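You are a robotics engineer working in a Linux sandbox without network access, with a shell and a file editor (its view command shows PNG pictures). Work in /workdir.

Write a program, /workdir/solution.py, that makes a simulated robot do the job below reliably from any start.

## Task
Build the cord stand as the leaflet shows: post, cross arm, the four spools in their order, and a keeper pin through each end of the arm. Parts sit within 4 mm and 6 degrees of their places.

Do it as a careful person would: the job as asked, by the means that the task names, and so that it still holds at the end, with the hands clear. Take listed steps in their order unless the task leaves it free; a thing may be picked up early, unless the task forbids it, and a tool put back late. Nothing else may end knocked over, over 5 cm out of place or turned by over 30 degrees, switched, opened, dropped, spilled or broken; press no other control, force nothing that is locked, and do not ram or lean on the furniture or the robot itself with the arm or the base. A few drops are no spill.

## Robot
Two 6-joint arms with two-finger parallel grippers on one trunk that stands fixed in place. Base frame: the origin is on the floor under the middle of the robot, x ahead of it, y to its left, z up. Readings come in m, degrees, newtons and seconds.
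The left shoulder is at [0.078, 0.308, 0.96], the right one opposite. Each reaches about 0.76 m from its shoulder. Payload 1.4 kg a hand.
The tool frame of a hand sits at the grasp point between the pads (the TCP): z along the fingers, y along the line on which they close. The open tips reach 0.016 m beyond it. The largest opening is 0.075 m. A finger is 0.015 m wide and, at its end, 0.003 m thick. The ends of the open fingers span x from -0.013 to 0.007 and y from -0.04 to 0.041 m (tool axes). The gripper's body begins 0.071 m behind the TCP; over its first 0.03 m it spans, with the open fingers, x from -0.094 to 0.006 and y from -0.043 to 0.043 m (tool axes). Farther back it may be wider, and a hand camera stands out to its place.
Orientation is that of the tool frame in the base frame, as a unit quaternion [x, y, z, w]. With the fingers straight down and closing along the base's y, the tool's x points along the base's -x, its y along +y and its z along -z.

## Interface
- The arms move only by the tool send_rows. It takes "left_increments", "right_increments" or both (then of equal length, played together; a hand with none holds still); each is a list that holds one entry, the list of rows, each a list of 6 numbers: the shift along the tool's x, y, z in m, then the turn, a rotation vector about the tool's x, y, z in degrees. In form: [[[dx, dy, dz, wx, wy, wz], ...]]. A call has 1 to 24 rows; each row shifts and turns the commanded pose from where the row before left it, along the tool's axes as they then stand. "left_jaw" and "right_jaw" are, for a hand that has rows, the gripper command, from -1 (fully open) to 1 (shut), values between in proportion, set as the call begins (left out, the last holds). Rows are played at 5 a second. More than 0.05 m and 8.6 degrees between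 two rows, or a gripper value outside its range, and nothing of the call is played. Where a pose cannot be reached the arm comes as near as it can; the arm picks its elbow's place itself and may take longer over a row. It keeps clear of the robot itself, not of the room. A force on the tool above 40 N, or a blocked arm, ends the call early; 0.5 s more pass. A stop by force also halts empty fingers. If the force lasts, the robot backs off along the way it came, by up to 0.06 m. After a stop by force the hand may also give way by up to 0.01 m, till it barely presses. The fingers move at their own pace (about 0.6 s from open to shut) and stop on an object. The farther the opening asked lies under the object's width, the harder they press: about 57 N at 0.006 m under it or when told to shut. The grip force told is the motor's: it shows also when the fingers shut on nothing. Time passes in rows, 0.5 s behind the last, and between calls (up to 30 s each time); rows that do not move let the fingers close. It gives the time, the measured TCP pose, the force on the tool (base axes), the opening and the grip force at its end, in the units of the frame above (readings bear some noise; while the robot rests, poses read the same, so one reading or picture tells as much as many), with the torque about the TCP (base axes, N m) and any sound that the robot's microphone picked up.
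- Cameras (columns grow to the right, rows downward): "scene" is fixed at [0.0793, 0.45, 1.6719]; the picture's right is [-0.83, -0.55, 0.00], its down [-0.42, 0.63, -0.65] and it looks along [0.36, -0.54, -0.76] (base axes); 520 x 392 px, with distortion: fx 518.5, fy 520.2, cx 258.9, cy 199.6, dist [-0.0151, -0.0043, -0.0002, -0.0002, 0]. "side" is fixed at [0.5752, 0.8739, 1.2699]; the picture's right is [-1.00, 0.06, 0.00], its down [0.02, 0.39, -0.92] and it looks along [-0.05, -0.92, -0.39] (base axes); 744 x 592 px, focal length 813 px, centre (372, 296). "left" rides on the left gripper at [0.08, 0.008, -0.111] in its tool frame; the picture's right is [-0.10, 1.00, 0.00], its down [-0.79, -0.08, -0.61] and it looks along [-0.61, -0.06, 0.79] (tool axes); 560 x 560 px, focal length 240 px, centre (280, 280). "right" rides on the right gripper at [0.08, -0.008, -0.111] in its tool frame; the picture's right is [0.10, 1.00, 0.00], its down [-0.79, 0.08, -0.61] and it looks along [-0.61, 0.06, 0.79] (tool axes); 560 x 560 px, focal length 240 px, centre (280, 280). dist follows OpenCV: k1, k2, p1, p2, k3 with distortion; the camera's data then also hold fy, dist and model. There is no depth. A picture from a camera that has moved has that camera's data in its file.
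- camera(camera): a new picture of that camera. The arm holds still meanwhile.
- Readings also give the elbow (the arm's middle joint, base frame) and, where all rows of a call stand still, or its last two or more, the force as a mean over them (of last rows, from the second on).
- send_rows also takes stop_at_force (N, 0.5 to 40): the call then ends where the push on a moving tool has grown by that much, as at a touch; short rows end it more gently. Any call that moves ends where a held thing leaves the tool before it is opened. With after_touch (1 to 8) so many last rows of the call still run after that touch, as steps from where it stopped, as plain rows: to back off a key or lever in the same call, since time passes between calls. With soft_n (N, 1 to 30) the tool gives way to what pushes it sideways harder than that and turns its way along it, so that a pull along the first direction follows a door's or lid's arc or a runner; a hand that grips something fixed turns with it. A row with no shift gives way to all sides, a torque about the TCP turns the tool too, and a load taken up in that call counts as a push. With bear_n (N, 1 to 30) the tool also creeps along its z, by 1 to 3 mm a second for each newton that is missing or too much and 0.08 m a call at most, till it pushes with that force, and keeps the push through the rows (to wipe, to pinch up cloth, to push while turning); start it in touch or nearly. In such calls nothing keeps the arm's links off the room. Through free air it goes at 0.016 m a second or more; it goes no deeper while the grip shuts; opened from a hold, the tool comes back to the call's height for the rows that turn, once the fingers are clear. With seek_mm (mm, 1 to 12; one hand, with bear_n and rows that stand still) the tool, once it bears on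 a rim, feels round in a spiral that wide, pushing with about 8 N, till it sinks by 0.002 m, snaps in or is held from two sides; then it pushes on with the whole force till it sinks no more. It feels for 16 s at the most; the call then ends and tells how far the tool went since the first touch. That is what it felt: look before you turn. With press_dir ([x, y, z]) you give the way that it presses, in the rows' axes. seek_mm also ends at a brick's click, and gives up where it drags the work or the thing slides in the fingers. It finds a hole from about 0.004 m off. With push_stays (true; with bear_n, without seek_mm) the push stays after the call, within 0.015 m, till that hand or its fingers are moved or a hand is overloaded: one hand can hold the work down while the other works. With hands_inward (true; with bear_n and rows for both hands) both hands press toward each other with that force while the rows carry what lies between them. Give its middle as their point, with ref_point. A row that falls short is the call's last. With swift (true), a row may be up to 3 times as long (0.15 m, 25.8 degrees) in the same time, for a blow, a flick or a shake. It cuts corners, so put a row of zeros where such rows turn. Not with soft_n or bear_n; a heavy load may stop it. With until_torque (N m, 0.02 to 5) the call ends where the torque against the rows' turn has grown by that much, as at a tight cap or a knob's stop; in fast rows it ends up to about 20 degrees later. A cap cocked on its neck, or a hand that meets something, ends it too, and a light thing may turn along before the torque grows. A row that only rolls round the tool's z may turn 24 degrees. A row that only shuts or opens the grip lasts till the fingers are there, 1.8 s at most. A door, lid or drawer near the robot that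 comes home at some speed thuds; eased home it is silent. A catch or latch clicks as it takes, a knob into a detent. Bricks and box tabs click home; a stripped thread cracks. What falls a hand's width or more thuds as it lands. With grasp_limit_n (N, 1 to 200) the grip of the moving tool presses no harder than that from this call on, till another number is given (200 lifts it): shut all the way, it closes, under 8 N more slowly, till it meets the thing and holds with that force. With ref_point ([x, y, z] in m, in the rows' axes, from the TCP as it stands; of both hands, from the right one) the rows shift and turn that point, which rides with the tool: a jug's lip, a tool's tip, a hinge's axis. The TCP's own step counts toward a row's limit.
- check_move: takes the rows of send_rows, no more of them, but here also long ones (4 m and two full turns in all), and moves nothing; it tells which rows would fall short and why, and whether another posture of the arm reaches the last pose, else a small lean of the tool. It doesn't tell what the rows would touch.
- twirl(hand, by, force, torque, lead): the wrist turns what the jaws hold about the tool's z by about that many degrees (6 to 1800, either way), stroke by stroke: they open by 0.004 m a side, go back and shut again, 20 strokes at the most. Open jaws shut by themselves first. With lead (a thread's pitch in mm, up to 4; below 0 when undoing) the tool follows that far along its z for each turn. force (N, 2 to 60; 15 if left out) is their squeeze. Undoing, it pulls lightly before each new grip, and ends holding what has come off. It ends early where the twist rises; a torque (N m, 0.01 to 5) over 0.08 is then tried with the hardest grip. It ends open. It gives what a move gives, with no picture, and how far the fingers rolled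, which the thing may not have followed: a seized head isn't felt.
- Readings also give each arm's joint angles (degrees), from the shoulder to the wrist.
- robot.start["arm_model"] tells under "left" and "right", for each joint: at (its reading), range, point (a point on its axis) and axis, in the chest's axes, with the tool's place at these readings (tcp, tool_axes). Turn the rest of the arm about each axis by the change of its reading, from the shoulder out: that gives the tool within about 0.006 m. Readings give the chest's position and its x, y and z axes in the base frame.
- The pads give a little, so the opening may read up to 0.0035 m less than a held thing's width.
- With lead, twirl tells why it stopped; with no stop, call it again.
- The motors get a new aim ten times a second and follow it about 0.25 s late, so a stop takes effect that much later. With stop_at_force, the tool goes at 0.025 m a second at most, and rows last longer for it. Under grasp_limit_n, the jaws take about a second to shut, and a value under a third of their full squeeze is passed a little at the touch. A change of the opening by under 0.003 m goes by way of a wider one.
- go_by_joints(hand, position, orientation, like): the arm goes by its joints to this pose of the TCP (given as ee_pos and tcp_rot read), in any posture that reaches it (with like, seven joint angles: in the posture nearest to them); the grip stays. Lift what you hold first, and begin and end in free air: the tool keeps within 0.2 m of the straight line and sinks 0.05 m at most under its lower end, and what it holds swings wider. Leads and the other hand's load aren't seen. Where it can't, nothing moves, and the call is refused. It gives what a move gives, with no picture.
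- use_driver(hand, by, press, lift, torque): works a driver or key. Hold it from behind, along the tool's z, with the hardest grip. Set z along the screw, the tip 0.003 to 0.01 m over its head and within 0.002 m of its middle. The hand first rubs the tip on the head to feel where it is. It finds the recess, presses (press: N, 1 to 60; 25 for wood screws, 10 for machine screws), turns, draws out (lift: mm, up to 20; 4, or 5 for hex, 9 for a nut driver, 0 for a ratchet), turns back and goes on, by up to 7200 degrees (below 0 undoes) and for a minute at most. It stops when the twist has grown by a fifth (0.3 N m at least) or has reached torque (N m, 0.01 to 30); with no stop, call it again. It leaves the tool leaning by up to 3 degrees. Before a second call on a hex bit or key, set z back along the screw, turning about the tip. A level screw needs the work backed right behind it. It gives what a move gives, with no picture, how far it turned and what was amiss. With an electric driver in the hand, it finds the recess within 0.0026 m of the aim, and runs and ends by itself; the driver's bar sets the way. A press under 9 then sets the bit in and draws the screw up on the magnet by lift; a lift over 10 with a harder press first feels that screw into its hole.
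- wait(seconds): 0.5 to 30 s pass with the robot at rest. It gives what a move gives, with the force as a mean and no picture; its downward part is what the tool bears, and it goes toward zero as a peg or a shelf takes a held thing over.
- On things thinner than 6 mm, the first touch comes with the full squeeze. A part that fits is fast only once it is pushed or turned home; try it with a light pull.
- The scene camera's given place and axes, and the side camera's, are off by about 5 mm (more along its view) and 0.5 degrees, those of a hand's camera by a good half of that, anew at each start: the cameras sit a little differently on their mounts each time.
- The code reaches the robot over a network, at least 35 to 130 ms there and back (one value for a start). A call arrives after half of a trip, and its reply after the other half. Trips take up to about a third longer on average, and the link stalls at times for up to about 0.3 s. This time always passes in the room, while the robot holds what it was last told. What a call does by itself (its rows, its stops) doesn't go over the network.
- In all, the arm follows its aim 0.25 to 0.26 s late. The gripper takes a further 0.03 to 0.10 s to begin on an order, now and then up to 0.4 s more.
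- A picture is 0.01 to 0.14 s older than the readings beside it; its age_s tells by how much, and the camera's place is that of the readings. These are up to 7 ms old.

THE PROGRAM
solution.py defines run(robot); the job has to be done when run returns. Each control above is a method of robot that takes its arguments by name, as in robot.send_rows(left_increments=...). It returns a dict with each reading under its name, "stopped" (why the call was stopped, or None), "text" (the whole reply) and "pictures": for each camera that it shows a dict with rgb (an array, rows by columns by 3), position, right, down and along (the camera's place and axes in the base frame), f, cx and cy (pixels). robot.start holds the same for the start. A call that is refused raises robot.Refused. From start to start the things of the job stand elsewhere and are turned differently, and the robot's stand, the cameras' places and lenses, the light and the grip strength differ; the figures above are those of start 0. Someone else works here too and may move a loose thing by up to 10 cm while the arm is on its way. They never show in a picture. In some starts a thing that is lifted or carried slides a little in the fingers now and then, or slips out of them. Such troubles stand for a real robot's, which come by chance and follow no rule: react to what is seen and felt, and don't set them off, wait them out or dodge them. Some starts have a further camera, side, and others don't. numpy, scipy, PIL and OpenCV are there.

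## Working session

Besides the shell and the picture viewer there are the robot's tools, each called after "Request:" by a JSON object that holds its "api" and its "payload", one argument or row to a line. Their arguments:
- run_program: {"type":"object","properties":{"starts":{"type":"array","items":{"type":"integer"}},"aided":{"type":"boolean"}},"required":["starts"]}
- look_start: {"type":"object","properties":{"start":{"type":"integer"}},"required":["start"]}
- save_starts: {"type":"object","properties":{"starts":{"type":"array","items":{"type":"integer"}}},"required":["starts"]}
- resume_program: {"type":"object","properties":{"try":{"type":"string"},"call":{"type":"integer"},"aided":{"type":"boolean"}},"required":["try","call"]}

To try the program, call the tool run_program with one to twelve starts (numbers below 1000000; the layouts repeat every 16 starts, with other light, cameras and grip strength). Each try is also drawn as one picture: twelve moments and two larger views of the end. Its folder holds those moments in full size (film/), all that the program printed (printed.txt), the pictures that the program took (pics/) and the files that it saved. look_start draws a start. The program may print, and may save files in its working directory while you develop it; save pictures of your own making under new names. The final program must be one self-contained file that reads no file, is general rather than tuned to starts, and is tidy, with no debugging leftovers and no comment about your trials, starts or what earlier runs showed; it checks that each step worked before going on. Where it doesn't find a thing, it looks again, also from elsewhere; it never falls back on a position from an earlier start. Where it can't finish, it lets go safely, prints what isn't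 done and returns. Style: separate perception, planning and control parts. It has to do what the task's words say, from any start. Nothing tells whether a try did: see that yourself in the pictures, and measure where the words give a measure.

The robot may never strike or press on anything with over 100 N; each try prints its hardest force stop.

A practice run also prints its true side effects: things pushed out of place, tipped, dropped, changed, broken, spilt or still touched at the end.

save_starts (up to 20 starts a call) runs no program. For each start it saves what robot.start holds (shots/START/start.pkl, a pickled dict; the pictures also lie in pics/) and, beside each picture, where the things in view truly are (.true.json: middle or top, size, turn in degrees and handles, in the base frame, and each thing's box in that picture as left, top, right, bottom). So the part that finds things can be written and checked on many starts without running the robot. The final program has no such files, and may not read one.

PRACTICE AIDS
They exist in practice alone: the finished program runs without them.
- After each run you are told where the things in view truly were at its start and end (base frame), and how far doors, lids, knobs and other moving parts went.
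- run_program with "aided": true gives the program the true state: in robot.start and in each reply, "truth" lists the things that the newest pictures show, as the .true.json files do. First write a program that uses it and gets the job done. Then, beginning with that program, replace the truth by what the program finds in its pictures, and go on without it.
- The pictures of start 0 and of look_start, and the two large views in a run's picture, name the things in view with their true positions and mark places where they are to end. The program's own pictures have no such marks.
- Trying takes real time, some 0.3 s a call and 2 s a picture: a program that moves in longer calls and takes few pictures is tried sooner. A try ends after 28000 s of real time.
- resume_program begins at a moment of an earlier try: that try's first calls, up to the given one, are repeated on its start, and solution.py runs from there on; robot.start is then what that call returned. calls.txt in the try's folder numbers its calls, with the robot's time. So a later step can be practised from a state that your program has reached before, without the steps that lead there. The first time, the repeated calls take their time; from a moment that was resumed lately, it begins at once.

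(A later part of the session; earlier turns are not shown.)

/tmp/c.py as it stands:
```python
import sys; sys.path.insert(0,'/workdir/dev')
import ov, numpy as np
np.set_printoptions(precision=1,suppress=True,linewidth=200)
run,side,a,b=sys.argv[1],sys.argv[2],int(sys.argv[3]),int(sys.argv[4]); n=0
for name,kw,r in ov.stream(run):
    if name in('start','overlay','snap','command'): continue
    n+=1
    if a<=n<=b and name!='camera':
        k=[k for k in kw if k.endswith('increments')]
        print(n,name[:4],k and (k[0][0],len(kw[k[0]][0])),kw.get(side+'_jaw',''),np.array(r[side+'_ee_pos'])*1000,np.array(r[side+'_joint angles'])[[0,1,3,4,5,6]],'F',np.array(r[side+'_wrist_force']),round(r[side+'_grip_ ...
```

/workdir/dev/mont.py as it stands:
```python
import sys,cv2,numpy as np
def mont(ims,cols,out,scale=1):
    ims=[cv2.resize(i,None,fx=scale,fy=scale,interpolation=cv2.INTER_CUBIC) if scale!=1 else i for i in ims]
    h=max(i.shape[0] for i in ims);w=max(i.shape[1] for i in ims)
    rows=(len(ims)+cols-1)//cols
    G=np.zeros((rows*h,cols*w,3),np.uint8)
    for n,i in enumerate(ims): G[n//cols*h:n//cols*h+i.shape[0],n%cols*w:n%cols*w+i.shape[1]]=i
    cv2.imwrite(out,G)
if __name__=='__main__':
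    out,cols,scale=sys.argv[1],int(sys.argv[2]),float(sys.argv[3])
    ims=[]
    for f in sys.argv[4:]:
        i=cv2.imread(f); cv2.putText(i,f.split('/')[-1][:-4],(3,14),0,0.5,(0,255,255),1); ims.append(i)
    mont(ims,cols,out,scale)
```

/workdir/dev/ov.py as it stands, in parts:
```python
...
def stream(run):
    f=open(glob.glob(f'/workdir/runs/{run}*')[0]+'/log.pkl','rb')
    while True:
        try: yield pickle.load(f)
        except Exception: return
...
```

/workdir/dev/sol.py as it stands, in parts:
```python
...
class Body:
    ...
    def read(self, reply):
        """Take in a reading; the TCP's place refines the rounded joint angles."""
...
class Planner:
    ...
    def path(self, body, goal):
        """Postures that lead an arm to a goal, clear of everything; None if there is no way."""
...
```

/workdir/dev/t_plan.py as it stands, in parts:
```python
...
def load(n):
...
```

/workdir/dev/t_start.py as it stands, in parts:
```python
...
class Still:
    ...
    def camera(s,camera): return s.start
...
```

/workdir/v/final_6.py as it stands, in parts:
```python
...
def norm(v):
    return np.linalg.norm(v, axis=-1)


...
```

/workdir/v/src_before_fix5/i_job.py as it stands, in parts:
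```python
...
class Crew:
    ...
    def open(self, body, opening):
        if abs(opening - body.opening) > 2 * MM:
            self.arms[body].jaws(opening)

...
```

View /workdir/v/m1010.png

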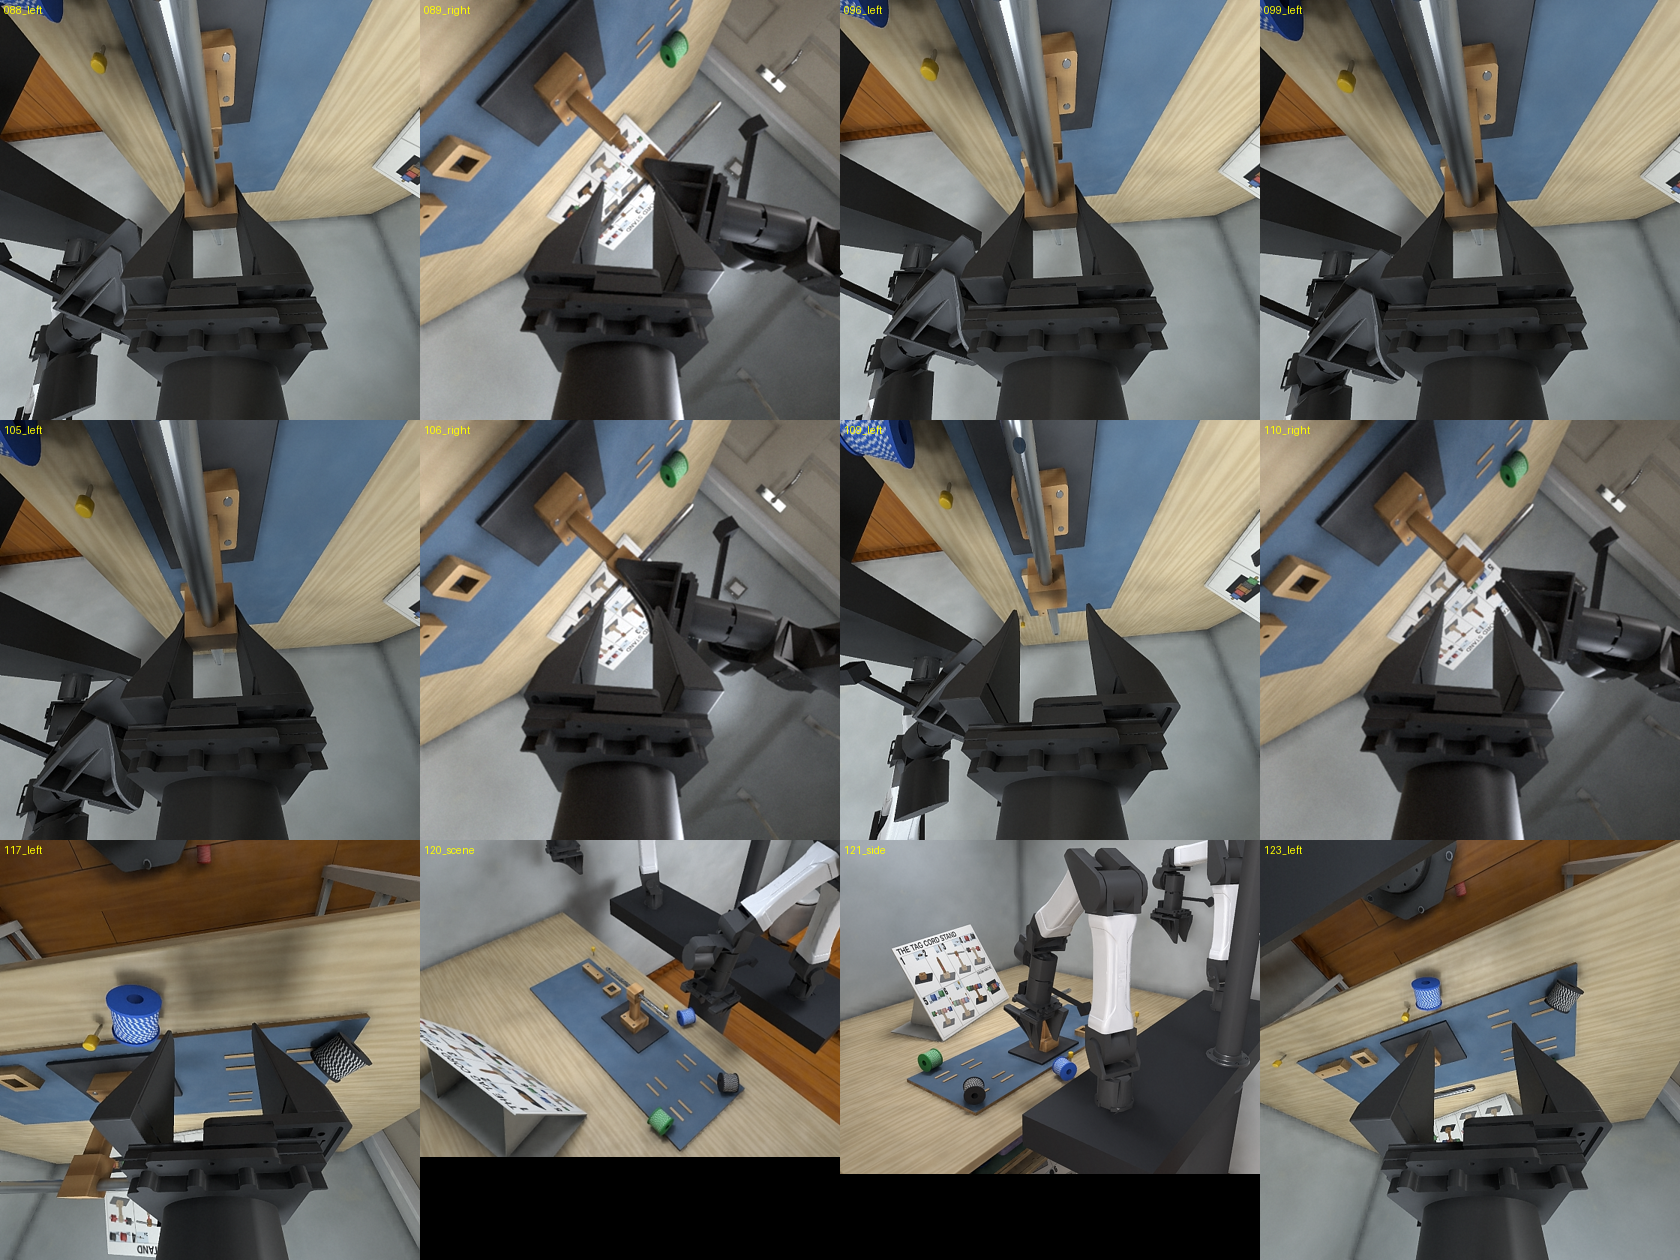

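```bash
cd /workdir && cat > solution.py <<'E'
def run(robot):
    s = robot.start
    for k in ("clock", "left_ee_pos", "right_ee_pos", "left_grip_width", "left_wrist_force", "stopped"):
        print(k, s.get(k))
    print([l for l in str(s.get("text")).splitlines() if "heard" in l or "sound" in l])
    r = robot.camera(camera="scene")
    print([(t.get("name"), t.get("middle")) for t in r.get("truth", []) if "red" in str(t.get("name"))])
E
```

```text
(no output)
```

Request:
{"api": "resume_program", "payload": {
  "try": "033_start1010",
  "call": 91,
  "aided": true
}}

```text
start 1010: the program ran to its end; ended at 188 s after 1 calls; force stops 0; side effects: none; picture: runs/034_start1010/film.png
truly, at the start (base frame, m): stand post middle [0.4, -0.125, 0.811], turned -90.0 degrees; cross arm middle [0.311, -0.123, 0.759], turned 100.0 degrees; black cord spool middle [0.392, 0.332, 0.774], turned 139.0 degrees; red cord spool middle [0.311, 0.187, 0.764], turned -2.0 degrees; green cord spool middle [0.59, 0.294, 0.773], turned -86.0 degrees; blue cord spool middle [0.305, 0.109, 0.764], turned 158.0 degrees; keeper pin middle [0.329, 0.048, 0.759], turned 105.0 degrees; keeper pin middle [0.329, -0.322, 0.759], turned 54.0 degrees; stand foot middle [0.435, 0.025, 0.767], turned -90.0 degrees; blue work board middle [0.475, 0.025, 0.756], turned -90.0 degrees
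truly, at the end (base frame, m): stand post middle [0.435, 0.025, 0.819], turned -90.0 degrees; cross arm middle [0.435, 0.025, 0.881], turned 90.0 degrees; black cord spool middle [0.392, 0.332, 0.774], turned 139.0 degrees; red cord spool middle [0.311, 0.187, 0.764], turned -2.0 degrees; green cord spool middle [0.59, 0.294, 0.773], turned -86.0 degrees; blue cord spool middle [0.305, 0.109, 0.764], turned 158.0 degrees; keeper pin middle [0.329, 0.048, 0.759], turned 105.0 degrees; keeper pin middle [0.329, -0.322, 0.759], turned 54.0 degrees; stand foot middle [0.435, 0.025, 0.767], turned -90.0 degrees; blue work board middle [0.475, 0.025, 0.756], turned -90.0 degrees; cord stand leaflet middle [0.85, -0.019, 0.873], turned -75.0 degrees
clock 187.4
left_ee_pos [0.439, 0.056, 0.9371]
right_ee_pos [0.2669, -0.458, 1.004]
left_grip_width 0.0548
left_wrist_force [0.0, -0.5, -0.2]
stopped None
[]
[('red cord spool', None)]
```

Request:
{"api": "resume_program", "payload": {
  "try": "033_start1010",
  "call": 92,
  "aided": true
}}

```text
start 1010: the program ran to its end; ended at 193 s after 1 calls; force stops 0; side effects: twine red on the floor; picture: runs/035_start1010/film.png
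truly, at the start (base frame, m): stand post middle [0.4, -0.125, 0.811], turned -90.0 degrees; cross arm middle [0.311, -0.123, 0.759], turned 100.0 degrees; black cord spool middle [0.392, 0.332, 0.774], turned 139.0 degrees; red cord spool middle [0.311, 0.187, 0.764], turned -2.0 degrees; green cord spool middle [0.59, 0.294, 0.773], turned -86.0 degrees; blue cord spool middle [0.305, 0.109, 0.764], turned 158.0 degrees; keeper pin middle [0.329, 0.048, 0.759], turned 105.0 degrees; keeper pin middle [0.329, -0.322, 0.759], turned 54.0 degrees; stand foot middle [0.435, 0.025, 0.767], turned -90.0 degrees; blue work board middle [0.475, 0.025, 0.756], turned -90.0 degrees
truly, at the end (base frame, m): stand post middle [0.435, 0.025, 0.819], turned -90.0 degrees; cross arm middle [0.435, 0.025, 0.881], turned 90.0 degrees; black cord spool middle [0.392, 0.332, 0.774], turned 139.0 degrees; red cord spool middle [0.217, 0.185, 0.025], turned -6.0 degrees; green cord spool middle [0.59, 0.294, 0.773], turned -86.0 degrees; blue cord spool middle [0.305, 0.109, 0.764], turned 158.0 degrees; keeper pin middle [0.329, 0.048, 0.759], turned 105.0 degrees; keeper pin middle [0.329, -0.322, 0.759], turned 54.0 degrees; stand foot middle [0.435, 0.025, 0.767], turned -90.0 degrees; blue work board middle [0.475, 0.025, 0.756], turned -90.0 degrees
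clock 193.1
left_ee_pos [0.2975, 0.1871, 0.8193]
right_ee_pos [0.2673, -0.4577, 1.0039]
left_grip_width 0.0548
left_wrist_force [0.4, -0.8, 1.0]
stopped None
['heard: thud']
[('red cord spool', None)]
```

```bash
cd /workdir && cp v/final_6.py solution.py && for d in runs/*_start*; do s=${d##*start}; if [ $((s % 16)) -eq 2 ]; then echo "$d: $(grep -h -E 'Trying|Giving' $d/printed.txt | head -3 | cut -c1-90 | tr '\n' '|')"; fi; done; echo; sed -n 58,80p runs/032_start194/notes.txt | cut -c1-230; python /tmp/c.py 032_start194 left 105 122 | cut -c1-200; ls runs/032_start194
```

```text
runs/002_start2: 
runs/006_start18: 
runs/008_start18: 
runs/009_start34: 
runs/010_start34: 
runs/011_start50: 
runs/015_start66: 
runs/020_start82: 
runs/021_start98: 
runs/023_start114: 
runs/024_start130: 
runs/025_start146: 
runs/027_start162: Trying again (red spool): a part has been moved.|Trying again (red spool): stopped in row 7 (left hand): the held thing left the tool; the |
runs/029_start178: 
runs/032_start194: Trying again (red spool): a part has been moved.|
runs/033_start1010: Trying again (red spool): a part has been moved.|Trying again (red spool): the red spool was not found.|Trying again (red spool): the red spool was not found.|
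runs/034_start1010: 
runs/035_start1010: 

[110  218s p40]    in seat 0.87 1 [-0.3 -0.1  1.  -0.1  0.3 -0.2]
[112  225s p40] RESULT cross arm [-0.3 -0.1  1.  -0.1  0.3 -0.2]
[112  225s p40] fetch red spool left True 0.08 width 44.0 0.0 0.0
[116  234s p41]       measure red spool loose 0.01 464 [0. 0. 0. 0. 0. 0.]
[116  234s p41]       colours red spool -0.88 False
[116  234s p41] find red spool near False False
[116  234s p41]       measure keeper pin loose 0.71 148 [ 0.3 -0.7  0.8  0.4  0.5 -0. ]
[116  234s p41]       colours keeper pin 0.39 False
[116  234s p41] find keeper pin near True [-145.9   23.1    9.7]
[116  234s p41] TROUBLE a part has been moved
[116  234s p41] find red spool  True [-162.4  217.1   15.3]
[116  234s p41] fetch red spool left True 0.04 width 44.0 0.0 0.03
[124  249s p43]       reach 4 calls, miss [-0.3  0.9 -1.2] [ 0.1 -0.2 -0. ]
[125  251s p43]    jaws left 46.2
[126  253s p43] deliver red spool ('left', True, np.float64(0.0))
[128  262s p43]    watch from 0.26 0.6 1.2
[128  262s p43]    watch from 0.26 -0.6 1.19
[128  262s p43]    watch cost 3.69
[129  269s p43] watcher True True
[131  269s p45]       measure keeper pin loose 0.33 98 [0. 0. 0. 0. 0. 0.]
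[131  269s p45]       colours keeper pin -0.06 True
[131  269s p45] find keeper pin near False False
[131  269s p45]    miss [  3.1  -1.2 129.4] [ 0.9 -0.3 -0.2] True 0.79 base [ 0.1  0.2  1.2 -1.1  0.2  0.2]
107 send ('l', 4) -0.4640000000000002 [436.4  29.5 884.3] [ 29.7  36.   80.2  48.1  61.2 -54.7] F [ 2.  -1.2 -0.1] 55
108 send ('l', 11)  [437.8  56.1 935.2] [ 26.4  31.3  75.9  58.   60.1 -58.3] F [ 0.1 -0.9 -0.1] 55
111 send ('r', 24)  [437.7  56.1 935.1] [ 26.4  31.3  76.   58.   60.1 -58.3] F [ 0.3 -0.4  0.1] 55
112 send ('r', 1)  [437.7  56.1 935.1] [ 26.4  31.3  76.   58.   60.1 -58.3] F [ 0.4 -0.4 -0.3] 55
113 send ('l', 24)  [297.7 187.2 818.3] [ 22.3  11.6 130.5  30.2  90.7  21.9] F [0.  0.2 1.4] 55
114 send ('l', 1)  [297.  186.5 818.1] [ 22.4  11.7 130.5  30.2  90.7  21.9] F [-1.3  1.2  0. ] 55
115 send ('l', 4) -0.7066666666666668 [297.1 186.4 818.2] [ 22.4  11.7 130.5  30.2  90.6  21.8] F [-0.9  0.3 -0.1] 64
117 send ('l', 11)  [313.8 250.  823. ] [  4.7  20.  120.2  42.9  77.4  -9.8] F [0.  0.  0.2] 64
119 send ('l', 9)  [308.9 243.8 789.3] [  5.9  24.5 123.6  35.1  77.3  -8.3] F [-1.1  0.6  0. ] 64
121 send ('l', 7)  [307.9 240.7 768.1] [  6.5  28.1 124.5  30.6  77.3  -7.8] F [-0.8 -0.2  0.1] 64
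122 send ('l', 5)  [309.2 239.9 768.1] [  6.6  28.1 124.5  30.3  77.3  -7.7] F [ 0.6 -0.3 -0.2] 64
calls.txt
film
film.png
job_116_t.pkl
log.pkl
notes.txt
pics
printed.txt
solution.pygrep: runs/002_start2/printed.txt: No such file or directory
```

```bash
cd /workdir && grep -n "^class Space" -A135 src/g_plan.py
```

```text
176:class Space:
177-    """The room that some obstacles leave to one arm; ease is added to the clearances."""
178-
179-    def __init__(self, body, obstacles, ease=0.0):
180-        self.body, self.model, self.obstacles, self.ease = body, body.model, obstacles, ease
181-
182-    def joints(self, poses):
183-        """The joint angles for tool poses, or None if one of them is out of reach."""
184-        q = self.model.ik(poses)
185-        return q if self.model.margin(q).min() > 2.5 * DEG else None
186-
187-    def arm_room(self, q):
188-        """For each posture, the least clearance of the links, the palm and the camera, whose shapes are rough."""
189-        _, fore, wrist, tool = self.model.frames(q)
190-        points = np.concatenate([apply(fore, LINKS[1].probes), apply(wrist, LINKS[2].probes),
191-                                 apply(tool, HAND_PROBES)], -2)
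192-        return clearances(points, self.obstacles) - 8 * MM + 2 * self.ease
193-
194-    def finger_room(self, poses, opening):
195-        """Least clearance of the fingers, which may come nearer to a floor than to other things."""
196-        return clearance(apply(poses, finger_probes(opening)), self.obstacles, FLOOR_EASE) + self.ease
197-
198-    def room(self, q):
199-        """For each posture, the least clearance of the whole arm and of what it holds."""
200-        points, held = finger_probes(self.body.opening), self.body.held
201-        if held is not None:
202-            points = np.vstack([points, apply(held.T, held.shape.probes)])
203-        return np.minimum(self.arm_room(q), clearances(apply(self.model.fk(q), points), self.obstacles))
204-
205-    def raised(self, q, height):
206-        """A posture so much higher, drawn back toward the shoulder if need be."""
207-        T = self.model.fk(q)
208-        inward = unit((self.body.chain.base - T[:3, 3]) * (1, 1, 0))
209-        for back in (0, 0.3, 0.7, 1.2):
210-            higher = self.joints(moved(T, height * (EZ + back * inward)))
211-            if higher is not None:
212-                return higher
213-        return q
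214-
215-
216-class PathSearch:
217-    """Free paths from an arm's present posture to a goal. Near both ends, less room will do."""
218-
219-    LEVERS = np.array([0.35, 0.45, 0.35, 0.25, 0.18, 0.1])
220-
221-    def __init__(self, space, goal):
222-        self.space, self.model, self.ends = space, space.model, np.array([space.body.q, goal])
223-        self.places, self.rooms = self.model.fk(self.ends)[:, :3, 3], space.room(self.ends)
224-        self.margin, self.widening = min(self.model.margin(self.ends[0]) - 0.1 * DEG, 0), 0.12
225-
226-    def _between(self, a, b):
227-        """Postures on the way from a to b, about 15 mm apart for the hand."""
228-        x = gap(*self.model.fk(np.array([a, b])))
229-        count = int(max((norm(x[:3]) + 0.12 * norm(x[3:])) / 0.015, np.abs(b - a).max() / (4 * DEG))) + 2
230-        return np.linspace(a, b, count)
231-
232-    def _advance(self, a, b):
233-        """The posture b if the way there from a is free, else one well before the obstacle."""
234-        path = self._between(a, b)
235-        for k in range(1, len(path), 6):
236-            some = path[k:k + 6]
237-            away = norm(self.model.fk(some)[:, None, :3, 3] - self.places)
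238-            need = np.minimum((self.rooms - 2 * MM + self.widening * away).min(1), 12 * MM)
239-            barred = (self.model.margin(some) < self.margin) | (self.space.room(some) < need)
240-            if barred.any():
241-                return path[max(k + barred.argmax() - 2, 0)]
242-        return b
243-
244-    def _free(self, a, b):
245-        return self._advance(a, b) is b
246-
247-    def _through(self, stops):
248-        return np.vstack([self._between(a, b)[1:] for a, b in zip(stops, stops[1:])])
249-
250-    def overhead(self):
251-        """Postures that lead up, across and down, no higher than need be; None if that doesn't work."""
252-        rises = [[(height, top) for height in (0, 0.04, 0.09, 0.15, 0.22)
253-                  if self._free(end, top := self.space.raised(end, height))] for end in self.ends]
254-        for (_, first), (_, last) in sorted(itertools.product(*rises), key=lambda pair: pair[0][0] + pair[1][0]):
255-            if self._free(first, last):
256-                return self._through([self.ends[0], first, last, self.ends[1]])
257-        return None
258-
259-    def _grow(self, tree, aim):
260-        """Extend a tree, a list of branches, toward a posture; returns the branch that gets nearest."""
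261-        branch = min(tree, key=lambda branch: norm((branch[-1] - aim) * self.LEVERS))
262-        reached = self._advance(branch[-1], aim)
263-        if norm(reached - branch[-1]) > 0:
264-            tree.append(branch := branch + [reached])
265-        return branch
266-
267-    def roundabout(self):
268-        """Postures found by growing random trees from both ends until they meet; None if they don't."""
269-        random, trees, self.widening = np.random.default_rng(2), [[[end]] for end in self.ends], 0.06
270-        for k in range(600):
271-            own, other = trees[k % 2], trees[1 - k % 2]
272-            step = random.normal(0, random.choice((0.015, 0.04, 0.08)), 6) / self.LEVERS
273-            branch = self._grow(own, own[random.integers(len(own))][-1] + step)
274-            meeting = self._grow(other, branch[-1])
275-            if meeting[-1] is branch[-1]:
276-                rest = (branch + meeting[-2::-1])[::-1 if k % 2 else 1]
277-                stops = [rest.pop(0)]
278-                while rest:
279-                    skip = next((n for n in range(len(rest) - 1, 0, -1) if self._free(stops[-1], rest[n])), 0)
280-                    stops, rest = stops + [rest[skip]], rest[skip + 1:]
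281-                return self._through(stops)
282-        return None
283-
284-
285-def strain(margin):
286-    """The cost of working near a joint's limit."""
287-    return np.where(margin > 3 * DEG, np.maximum(1 - margin / (20 * DEG), 0) ** 2 * 2, np.inf)
288-
289-
290-def crowding(room, least, plenty, price=3):
291-    """The cost of a small clearance."""
292-    return np.inf if room < least else price * max((plenty - room) / (plenty - least), 0) ** 2
293-
294-
295-class Visit:
296-    """How the open hand gets to and from a tool pose: the way it backs off, and its opening."""
297-
298-    def __init__(self, tool, away, opening, cost):
299-        self.tool, self.away, self.opening, self.cost = tool, away, opening, cost
300-
301-
302-class Leg:
303-    """One carry of a part by one hand, to a resting place or to its seat."""
304-
305-    def __init__(self, body, width, take, give, source, target, final, cost):
306-        self.body, self.width, self.take, self.give = body, width, take, give
307-        self.source, self.target, self.final, self.cost = source, target, final, cost
308-
309-
310-STAND_OFF, LIFT, HOVER, GRAZE = 0.055, 0.045, 0.012, 0.3 * MM
311-
```

```bash
cd /workdir && cat /tmp/c.py; python - <<'E'
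import pickle, numpy as np
L=pickle.load(open('runs/032_start194/log.pkl','rb'))
print(type(L), len(L))
e=L[113]
print([type(x) for x in e] if isinstance(e,(list,tuple)) else e.keys())
E
sed -n 85,100p runs/032_start194/calls.txt; ls shots | head -3; python -c "
import json,glob
f=sorted(glob.glob('/workdir/shots/*/pics/*scene.true.json')+glob.glob('/workdir/shots/*/*scene.true.json'))[0]
j=json.load(open(f)); print(str(j)[:700])"
```

```text
import sys; sys.path.insert(0,'/workdir/dev')
import ov, numpy as np
np.set_printoptions(precision=1,suppress=True,linewidth=200)
run,side,a,b=sys.argv[1],sys.argv[2],int(sys.argv[3]),int(sys.argv[4]); n=0
for name,kw,r in ov.stream(run):
    if name in('start','overlay','snap','command'): continue
    n+=1
    if a<=n<=b and name!='camera':
        k=[k for k in kw if k.endswith('increments')]
        print(n,name[:4],k and (k[0][0],len(kw[k[0]][0])),kw.get(side+'_jaw',''),np.array(r[side+'_ee_pos'])*1000,np.array(r[side+'_joint angles'])[[0,1,3,4,5,6]],'F',np.array(r[side+'_wrist_force']),round(r[side+'_grip_width']*1000))
<class 'tuple'> 3
85 190.6 s send_rows
86 190.7 s camera
87 191.0 s camera
88 192.9 s send_rows
89 193.0 s camera
90 193.3 s camera
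91 195.8 s send_rows
92 195.9 s camera
93 196.2 s camera
94 198.9 s send_rows
95 200.6 s send_rows
96 202.2 s send_rows
97 202.3 s camera
98 202.6 s camera
99 205.3 s send_rows
100 206.9 s send_rows
0
1
10
{'time_s': 0.0, 'things': [{'name': 'stand post', 'centre': [0.45, -0.225, 0.811], 'size': [0.022, 0.022, 0.124], 'yaw': -90.0, 'tilt': 0, 'foot_top_z': [0.749, 0.873], 'box': [279, 163, 294, 204]}, {'name': 'cross arm', 'centre': [0.635, -0.197, 0.768], 'size': [0.248, 0.034, 0.038], 'yaw': -179.0, 'tilt': 0, 'foot_top_z': [0.749, 0.787], 'box': [171, 149, 258, 193]}, {'name': 'black cord spool', 'centre': [0.591, 0.049, 0.773], 'size': [0.04, 0.048, 0.048], 'yaw': 60.0, 'tilt': 0, 'foot_top_z': [0.749, 0.797], 'box': [146, 237, 173, 265]}, {'name': 'red cord spool', 'centre': [0.393, 0.108, 0.768], 'size': [0.04, 0.048, 0.048], 'yaw': 19.0, 'tilt': 15, 'foot_top_z': [0.74, 0.796], 'box': [Traceback (most recent call last):
  File "<stdin>", line 4, in <module>
IndexError: tuple index out of range
```

```bash
cd /workdir && for f in runs/0{23,24,25,26,27,29,32}_start*/notes.txt; do grep -H -A3 -E "TROUBLE a part has been moved" $f | grep -E "find .*True|TROUBLE" | cut -c1-130; done | head -70; grep -n -B6 -A4 "TROUBLE a part has been moved" runs/027_start162/notes.txt | cut -c1-150; grep -n "find red" runs/027_start162/notes.txt runs/032_start194/notes.txt| head
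```

```text
runs/023_start118/notes.txt:[ 59  142s p23] TROUBLE a part has been moved
runs/023_start118/notes.txt:[ 70  177s p27] TROUBLE a part has been moved
runs/023_start118/notes.txt:[158  356s p54] TROUBLE a part has been moved
runs/023_start118/notes.txt-[158  356s p54] find keeper pin  True [ -26.6 -265.3    6.2]
runs/024_start135/notes.txt:[281  569s p93] TROUBLE a part has been moved
runs/025_start138/notes.txt:[105  232s p39] TROUBLE a part has been moved
runs/025_start138/notes.txt-[105  232s p39] find red spool  True [100.8 148.8  25.8]
runs/025_start142/notes.txt:[281  556s p96] TROUBLE a part has been moved
runs/025_start142/notes.txt-[281  556s p96] find keeper pin  True [  57.5 -175.6    6.3]
runs/025_start144/notes.txt:[146  296s p47] TROUBLE a part has been moved
runs/026_start156/notes.txt:[ 61  150s p23] TROUBLE a part has been moved
runs/026_start156/notes.txt-[ 61  150s p23] find keeper pin  True [  10.7 -221.1    5.5]
runs/027_start160/notes.txt:[126  253s p41] TROUBLE a part has been moved
runs/027_start160/notes.txt-[126  253s p41] find blue spool  True [  8.2 190.   24.4]
runs/027_start162/notes.txt:[ 90  185s p33] TROUBLE a part has been moved
runs/027_start162/notes.txt-[ 90  185s p33] find red spool  True [-146.2  262.8   15.9]
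runs/027_start163/notes.txt:[274  524s p100] TROUBLE a part has been moved
runs/027_start163/notes.txt-[274  524s p100] find keeper pin  True [  88.5 -194.5    6.1]
runs/027_start166/notes.txt:[ 60  136s p23] TROUBLE a part has been moved
runs/027_start166/notes.txt:[ 65  150s p26] TROUBLE a part has been moved
runs/027_start170/notes.txt:[178  387s p61] TROUBLE a part has been moved
runs/027_start170/notes.txt-[178  387s p61] find blue spool  True [194.2 200.1  11.6]
runs/029_start173/notes.txt:[269  512s p87] TROUBLE a part has been moved
runs/029_start175/notes.txt:[333  631s p102] TROUBLE a part has been moved
runs/029_start175/notes.txt-[333  631s p102] find keeper pin  True [107.8  90.9   5.3]
runs/032_start194/notes.txt:[116  234s p41] TROUBLE a part has been moved
runs/032_start194/notes.txt-[116  234s p41] find red spool  True [-162.4  217.1   15.3]
50-[ 84  170s p32]    in seat 0.92 1 [ 0.5  0.4  0.6  0.   0.3 -0.2]
51-[ 86  177s p32] RESULT cross arm [ 0.5  0.4  0.6  0.   0.3 -0.2]
52-[ 86  177s p32] fetch red spool left True 0.08 width 44.0 0.0 0.0
53-[ 90  185s p33]       measure red spool loose 0.01 474 [0. 0. 0. 0. 0. 0.]
54-[ 90  185s p33]       colours red spool -0.9 False
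55-[ 90  185s p33] find red spool near False False
56:[ 90  185s p33] TROUBLE a part has been moved
57-[ 90  185s p33] find red spool  True [-146.2  262.8   15.9]
58-[ 90  185s p33] fetch red spool left True 0.02 width 44.0 0.0 0.02
59-[ 94  192s p35] look left True 0.82 543 [ 0.4 -0.3 -0.   0.   0.1  0.2]
60-[ 98  199s p35]    jaws left 43.4
runs/027_start162/notes.txt:7:[ 18   37s p08] find red spool  True [-164.4  162.3   15.4]
runs/027_start162/notes.txt:55:[ 90  185s p33] find red spool near False False
runs/027_start162/notes.txt:57:[ 90  185s p33] find red spool  True [-146.2  262.8   15.9]
runs/027_start162/notes.txt:67:[105  212s p37] find red spool  True [ 279.7 -129.2   15.8]
runs/032_start194/notes.txt:7:[ 18   40s p08] find red spool  True [-164.7  162.2   15.1]
runs/032_start194/notes.txt:63:[116  234s p41] find red spool near False False
runs/032_start194/notes.txt:68:[116  234s p41] find red spool  True [-162.4  217.1   15.3]
```

```bash
cd /workdir && python - <<'E'
import sys; sys.path.insert(0,'/workdir/dev')
import ov, numpy as np
n=0
for name,kw,r in ov.stream('032_start194'):
    if name in('start','overlay','snap','command'): continue
    n+=1
    if n==113:
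        rows=kw['left_increments'][0]; print(r['clock'], r['text'][-200:])
        open('solution.py','w').write(f'''
ROWS = {np.round(rows,6).tolist()}
def run(robot):
    for k in range(0, 24, 2):
        r = robot.send_rows(left_increments=[ROWS[k:k+2]])
        c = robot.camera(camera="scene")
        d = robot.camera(camera="left")
        print(k + 2, r["left_ee_pos"], r["left_wrist_force"], [t["centre"] for t in c["truth"] + d["truth"] if "red" in t["name"]][:1])
''')
E
sed -n 108,116p runs/032_start194/calls.txt
```

```text
231.0 ight_elbow: [0.1149, -0.3358, 1.22]
left joints allow a turn about the tool's z of: [150.0, -100.0]
chest position: [0.0001, -0.0, 0.96]
chest axes: [[1.0, 0.0, 0.0], [0.0, 1.0, 0.0], [0.0, 0.0, 1.0]]
108 218.0 s send_rows
109 218.2 s camera
110 218.5 s camera
111 224.4 s send_rows
112 225.3 s send_rows
113 231.0 s send_rows
114 231.9 s send_rows
115 233.6 s send_rows
116 233.7 s camera
```

Request:
{"api": "resume_program", "payload": {
  "try": "032_start194",
  "call": 112,
  "aided": true
}}

```text
start 194: the program ran to its end; ended at 242 s after 36 calls; force stops 0; side effects: none; picture: runs/036_start194/film.png
truly, at the start (base frame, m): stand post middle [0.4, -0.125, 0.811], turned -90.0 degrees; cross arm middle [0.311, -0.123, 0.759], turned 100.0 degrees; black cord spool middle [0.392, 0.332, 0.774], turned 139.0 degrees; red cord spool middle [0.311, 0.187, 0.764], turned -2.0 degrees; green cord spool middle [0.59, 0.294, 0.773], turned -86.0 degrees; blue cord spool middle [0.305, 0.109, 0.764], turned 158.0 degrees; keeper pin middle [0.329, 0.048, 0.759], turned 105.0 degrees; keeper pin middle [0.329, -0.322, 0.759], turned 54.0 degrees; stand foot middle [0.435, 0.025, 0.767], turned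 -90.0 degrees; blue work board middle [0.475, 0.025, 0.756], turned -90.0 degrees
truly, at the end (base frame, m): stand post middle [0.435, 0.025, 0.819], turned -90.0 degrees; cross arm middle [0.435, 0.024, 0.881], turned 90.0 degrees; black cord spool middle [0.392, 0.332, 0.774], turned 139.0 degrees; red cord spool middle [0.312, 0.241, 0.765], turned 164.0 degrees; green cord spool middle [0.59, 0.294, 0.773], turned -86.0 degrees; blue cord spool middle [0.305, 0.109, 0.764], turned 158.0 degrees; keeper pin middle [0.329, 0.048, 0.759], turned 105.0 degrees; keeper pin middle [0.329, -0.322, 0.759], turned 54.0 degrees; stand foot middle [0.435, 0.025, 0.767], turned -90.0 degrees; blue work board middle [0.475, 0.025, 0.756], turned -90.0 degrees
2 [0.4426, 0.0536, 0.9536] [-1.1, 0.6, -1.2] [[0.311, 0.187, 0.764]]
4 [0.4361, 0.0614, 0.9686] [2.7, -1.6, 0.6] [[0.311, 0.187, 0.764]]
6 [0.4144, 0.0842, 0.952] [2.7, 0.4, 0.6] [[0.311, 0.187, 0.764]]
8 [0.3968, 0.1038, 0.9363] [2.5, -0.3, 0.9] [[0.311, 0.187, 0.764]]
10 [0.3787, 0.1203, 0.9227] [2.3, -1.6, 0.6] [[0.311, 0.187, 0.764]]
12 [0.3587, 0.1386, 0.9075] [1.1, -1.3, -0.1] [[0.311, 0.187, 0.764]]
14 [0.3372, 0.155, 0.8927] [1.4, -0.5, -0.3] [[0.311, 0.187, 0.764]]
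16 [0.3159, 0.1716, 0.8755] [0.7, -0.2, 0.1] [[0.311, 0.187, 0.764]]
18 [0.295, 0.1874, 0.859] [1.5, -1.7, -0.6] [[0.311, 0.187, 0.764]]
20 [0.294, 0.1902, 0.828] [0.5, 0.1, 0.8] [[0.308, 0.223, 0.765]]
22 [0.2975, 0.1892, 0.8187] [-0.5, 0.1, 0.7] [[0.312, 0.241, 0.765]]
24 [0.2979, 0.189, 0.8185] [0.2, -1.2, 0.6] [[0.312, 0.241, 0.765]]
```

```bash
cd /workdir && python - <<'E'
s=open('solution.py').read().split('def run')[0]
open('solution.py','w').write(s+'''def run(robot):
    robot.send_rows(left_increments=[ROWS[:15]])
    for k in range(15, 21):
        r = robot.send_rows(left_increments=[ROWS[k:k+1]])
        for _ in range(2):
            c = robot.camera(camera="scene")
            d = robot.camera(camera="left")
            print(k + 1, r["left_ee_pos"], r["left_wrist_force"], [t["centre"] for t in c["truth"] + d["truth"] if "red" in t["name"]][:1], "thud" in r["text"])
            r = robot.wait(seconds=1.0)
''')
E
```

```text
(no output)
```

Request:
{"api": "resume_program", "payload": {
  "try": "033_start1010",
  "call": 91,
  "aided": true
}}

```text
start 1010: the program ran to its end; ended at 219 s after 43 calls; force stops 0; side effects: twine red on the floor; picture: runs/037_start1010/film.png
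truly, at the start (base frame, m): stand post middle [0.4, -0.125, 0.811], turned -90.0 degrees; cross arm middle [0.311, -0.123, 0.759], turned 100.0 degrees; black cord spool middle [0.392, 0.332, 0.774], turned 139.0 degrees; red cord spool middle [0.311, 0.187, 0.764], turned -2.0 degrees; green cord spool middle [0.59, 0.294, 0.773], turned -86.0 degrees; blue cord spool middle [0.305, 0.109, 0.764], turned 158.0 degrees; keeper pin middle [0.329, 0.048, 0.759], turned 105.0 degrees; keeper pin middle [0.329, -0.322, 0.759], turned 54.0 degrees; stand foot middle [0.435, 0.025, 0.767], turned -90.0 degrees; blue work board middle [0.475, 0.025, 0.756], turned -90.0 degrees
truly, at the end (base frame, m): stand post middle [0.435, 0.025, 0.819], turned -90.0 degrees; cross arm middle [0.435, 0.025, 0.881], turned 90.0 degrees; black cord spool middle [0.392, 0.332, 0.774], turned 139.0 degrees; red cord spool middle [0.217, 0.185, 0.025], turned -6.0 degrees; green cord spool middle [0.59, 0.294, 0.773], turned -86.0 degrees; blue cord spool middle [0.305, 0.109, 0.764], turned 158.0 degrees; keeper pin middle [0.329, 0.048, 0.759], turned 105.0 degrees; keeper pin middle [0.329, -0.322, 0.759], turned 54.0 degrees; stand foot middle [0.435, 0.025, 0.767], turned -90.0 degrees; blue work board middle [0.475, 0.025, 0.756], turned -90.0 degrees
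16 [0.3195, 0.1712, 0.8775] [1.4, -0.7, -0.1] [[0.311, 0.187, 0.764]] False
16 [0.3215, 0.1714, 0.8775] [1.6, -0.5, 0.9] [[0.311, 0.187, 0.764]] False
17 [0.3079, 0.1797, 0.869] [1.4, -0.7, -0.8] [[0.311, 0.187, 0.764]] False
17 [0.3089, 0.1793, 0.8691] [1.1, -0.5, -0.5] [[0.311, 0.187, 0.764]] False
18 [0.2989, 0.1868, 0.8605] [0.8, -0.2, 0.4] [[0.311, 0.187, 0.764]] False
18 [0.3009, 0.1866, 0.8609] [1.3, -1.1, -0.4] [[0.311, 0.187, 0.764]] False
19 [0.2986, 0.1879, 0.8446] [-0.6, -0.6, 0.8] [[0.285, 0.228, 0.765]] False
19 [0.301, 0.1869, 0.843] [0.6, -0.5, 0.5] [[0.217, 0.185, 0.025]] True
20 [0.2981, 0.1879, 0.8298] [0.4, 0.9, -0.1] [[0.217, 0.185, 0.025]] False
20 [0.3005, 0.187, 0.8289] [-0.4, 0.2, -0.3] [[0.217, 0.185, 0.025]] False
21 [0.2978, 0.188, 0.8207] [-0.2, 0.3, -0.1] [[0.217, 0.185, 0.025]] False
21 [0.2996, 0.1875, 0.8203] [0.0, 0.7, 0.8] [[0.217, 0.185, 0.025]] False
```

```bash
cd /workdir && cp v/final_6.py solution.py && md5sum solution.py runs/033_start1011/solution.py && cat runs/033_start10*/printed.txt | grep -vE "not found" | sort | uniq -c && python - <<'E'
import numpy as np
# foot (x, y), then arm, black, red, green, blue and the two pins, from the reported true end places
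R={1000:((385,25),[(386,26),(386,63),(386,-11),(385,103),(386,-51),(385,136),(385,-85)]),
1001:((385,75),[(385,75),(385,112),(385,38),(385,153),(385,-2),(384,186),(385,-35)]),
1002:((485,75),[(485,75),(486,113),(485,38),(486,153),(484,-2),(487,185),(484,-36)]),
1003:((485,-75),[(485,-75),(485,-38),(485,-112),(485,3),(485,-152),(486,36),(485,-185)]),
1004:((385,75),[(385,75),(385,112),(385,38),(386,153),(384,-2),(386,186),(384,-36)]),
1005:((435,-25),[(435,-25),(435,12),(436,-63),(435,53),(436,-104),(434,85),(437,-136)]),
1006:((385,25),[(385,25),(385,62),(385,-12),(384,103),(385,-52),(384,136),(386,-86)]),
1007:((385,-125),[(385,-125),(385,-88),(385,-162),(385,-47),(385,-202),(385,-14),(385,-235)]),
1008:((485,-75),[(485,-75),(485,-38),(486,-112),(485,4),(486,-152),(485,37),(486,-185)]),
1009:((435,-25),[(435,-25),(435,12),(435,-62),(435,52),(436,-102),(435,86),(436,-135)]),
1011:((385,25),[(385,25),(385,62),(386,-12),(384,102),(386,-52),(384,136),(387,-86)])}
goal=np.array([(0,y) for y in (0,37,-37,77,-77,111,-111)])
print({s:round(float(np.linalg.norm(np.array(p)-f-goal,axis=1).max()),1) for s,(f,p) in R.items()})
E
```

```text
e1dfd7b17ef0e1780e423266bc1607da  solution.py
e1dfd7b17ef0e1780e423266bc1607da  runs/033_start1011/solution.py
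      1 Not in place: red spool, black spool, blue spool, green spool, right keeper pin, left keeper pin.
     11 The cord stand is built.
      1 Trying again (blue spool): the blue spool lies otherwise than planned.
      1 Trying again (left keeper pin): a part has been moved.
      1 Trying again (left keeper pin): the keeper pin can't be reached.
      1 Trying again (red spool): a part has been moved.
{1000: 1.4, 1001: 1.0, 1002: 2.2, 1003: 1.0, 1004: 1.4, 1005: 2.2, 1006: 1.4, 1007: 1.0, 1008: 2.0, 1009: 1.4, 1011: 2.0}
```

View /workdir/runs/033_start1011/film.png

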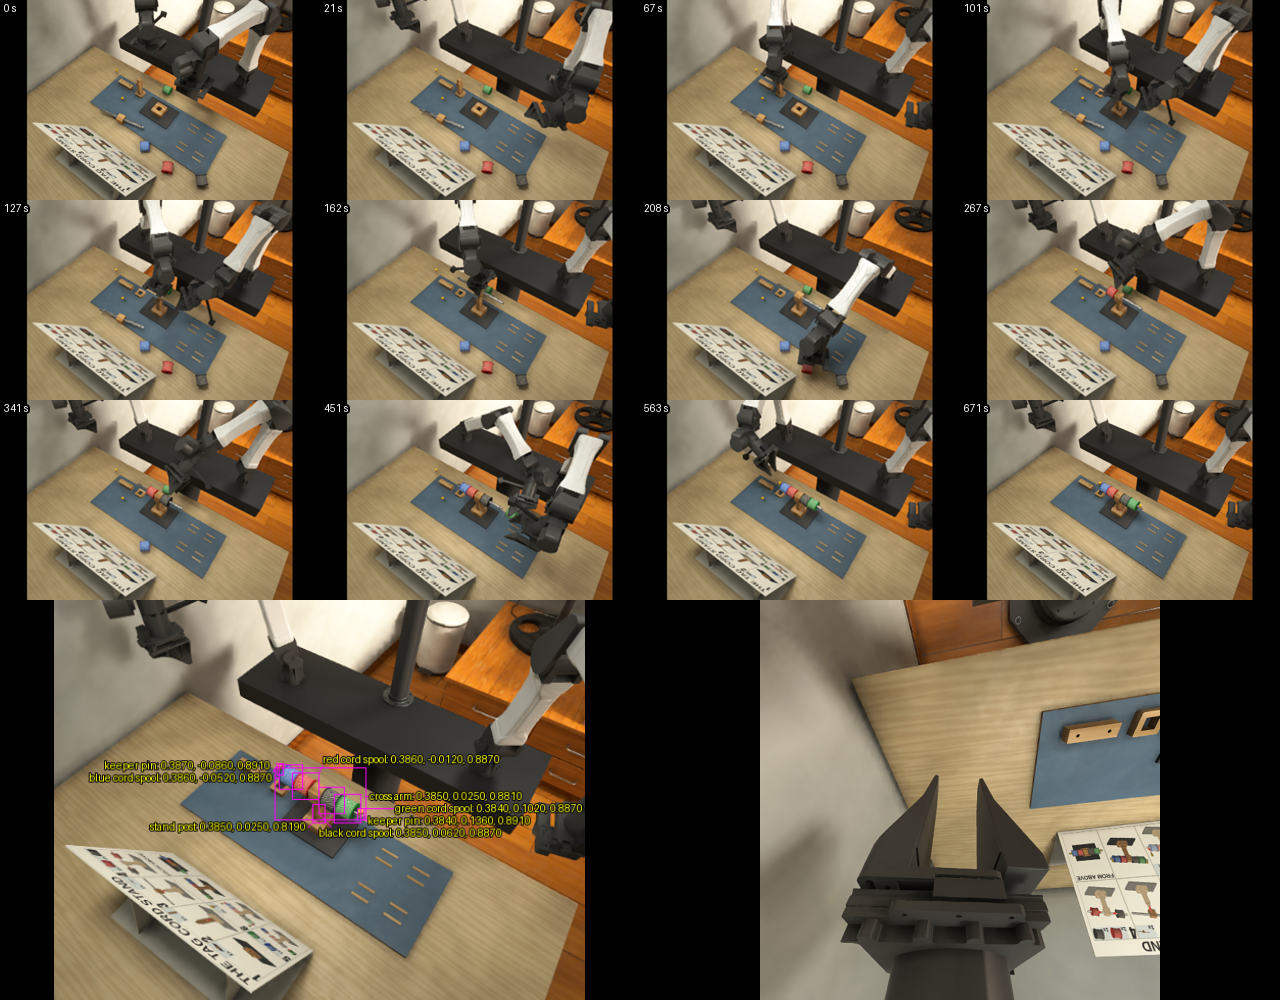

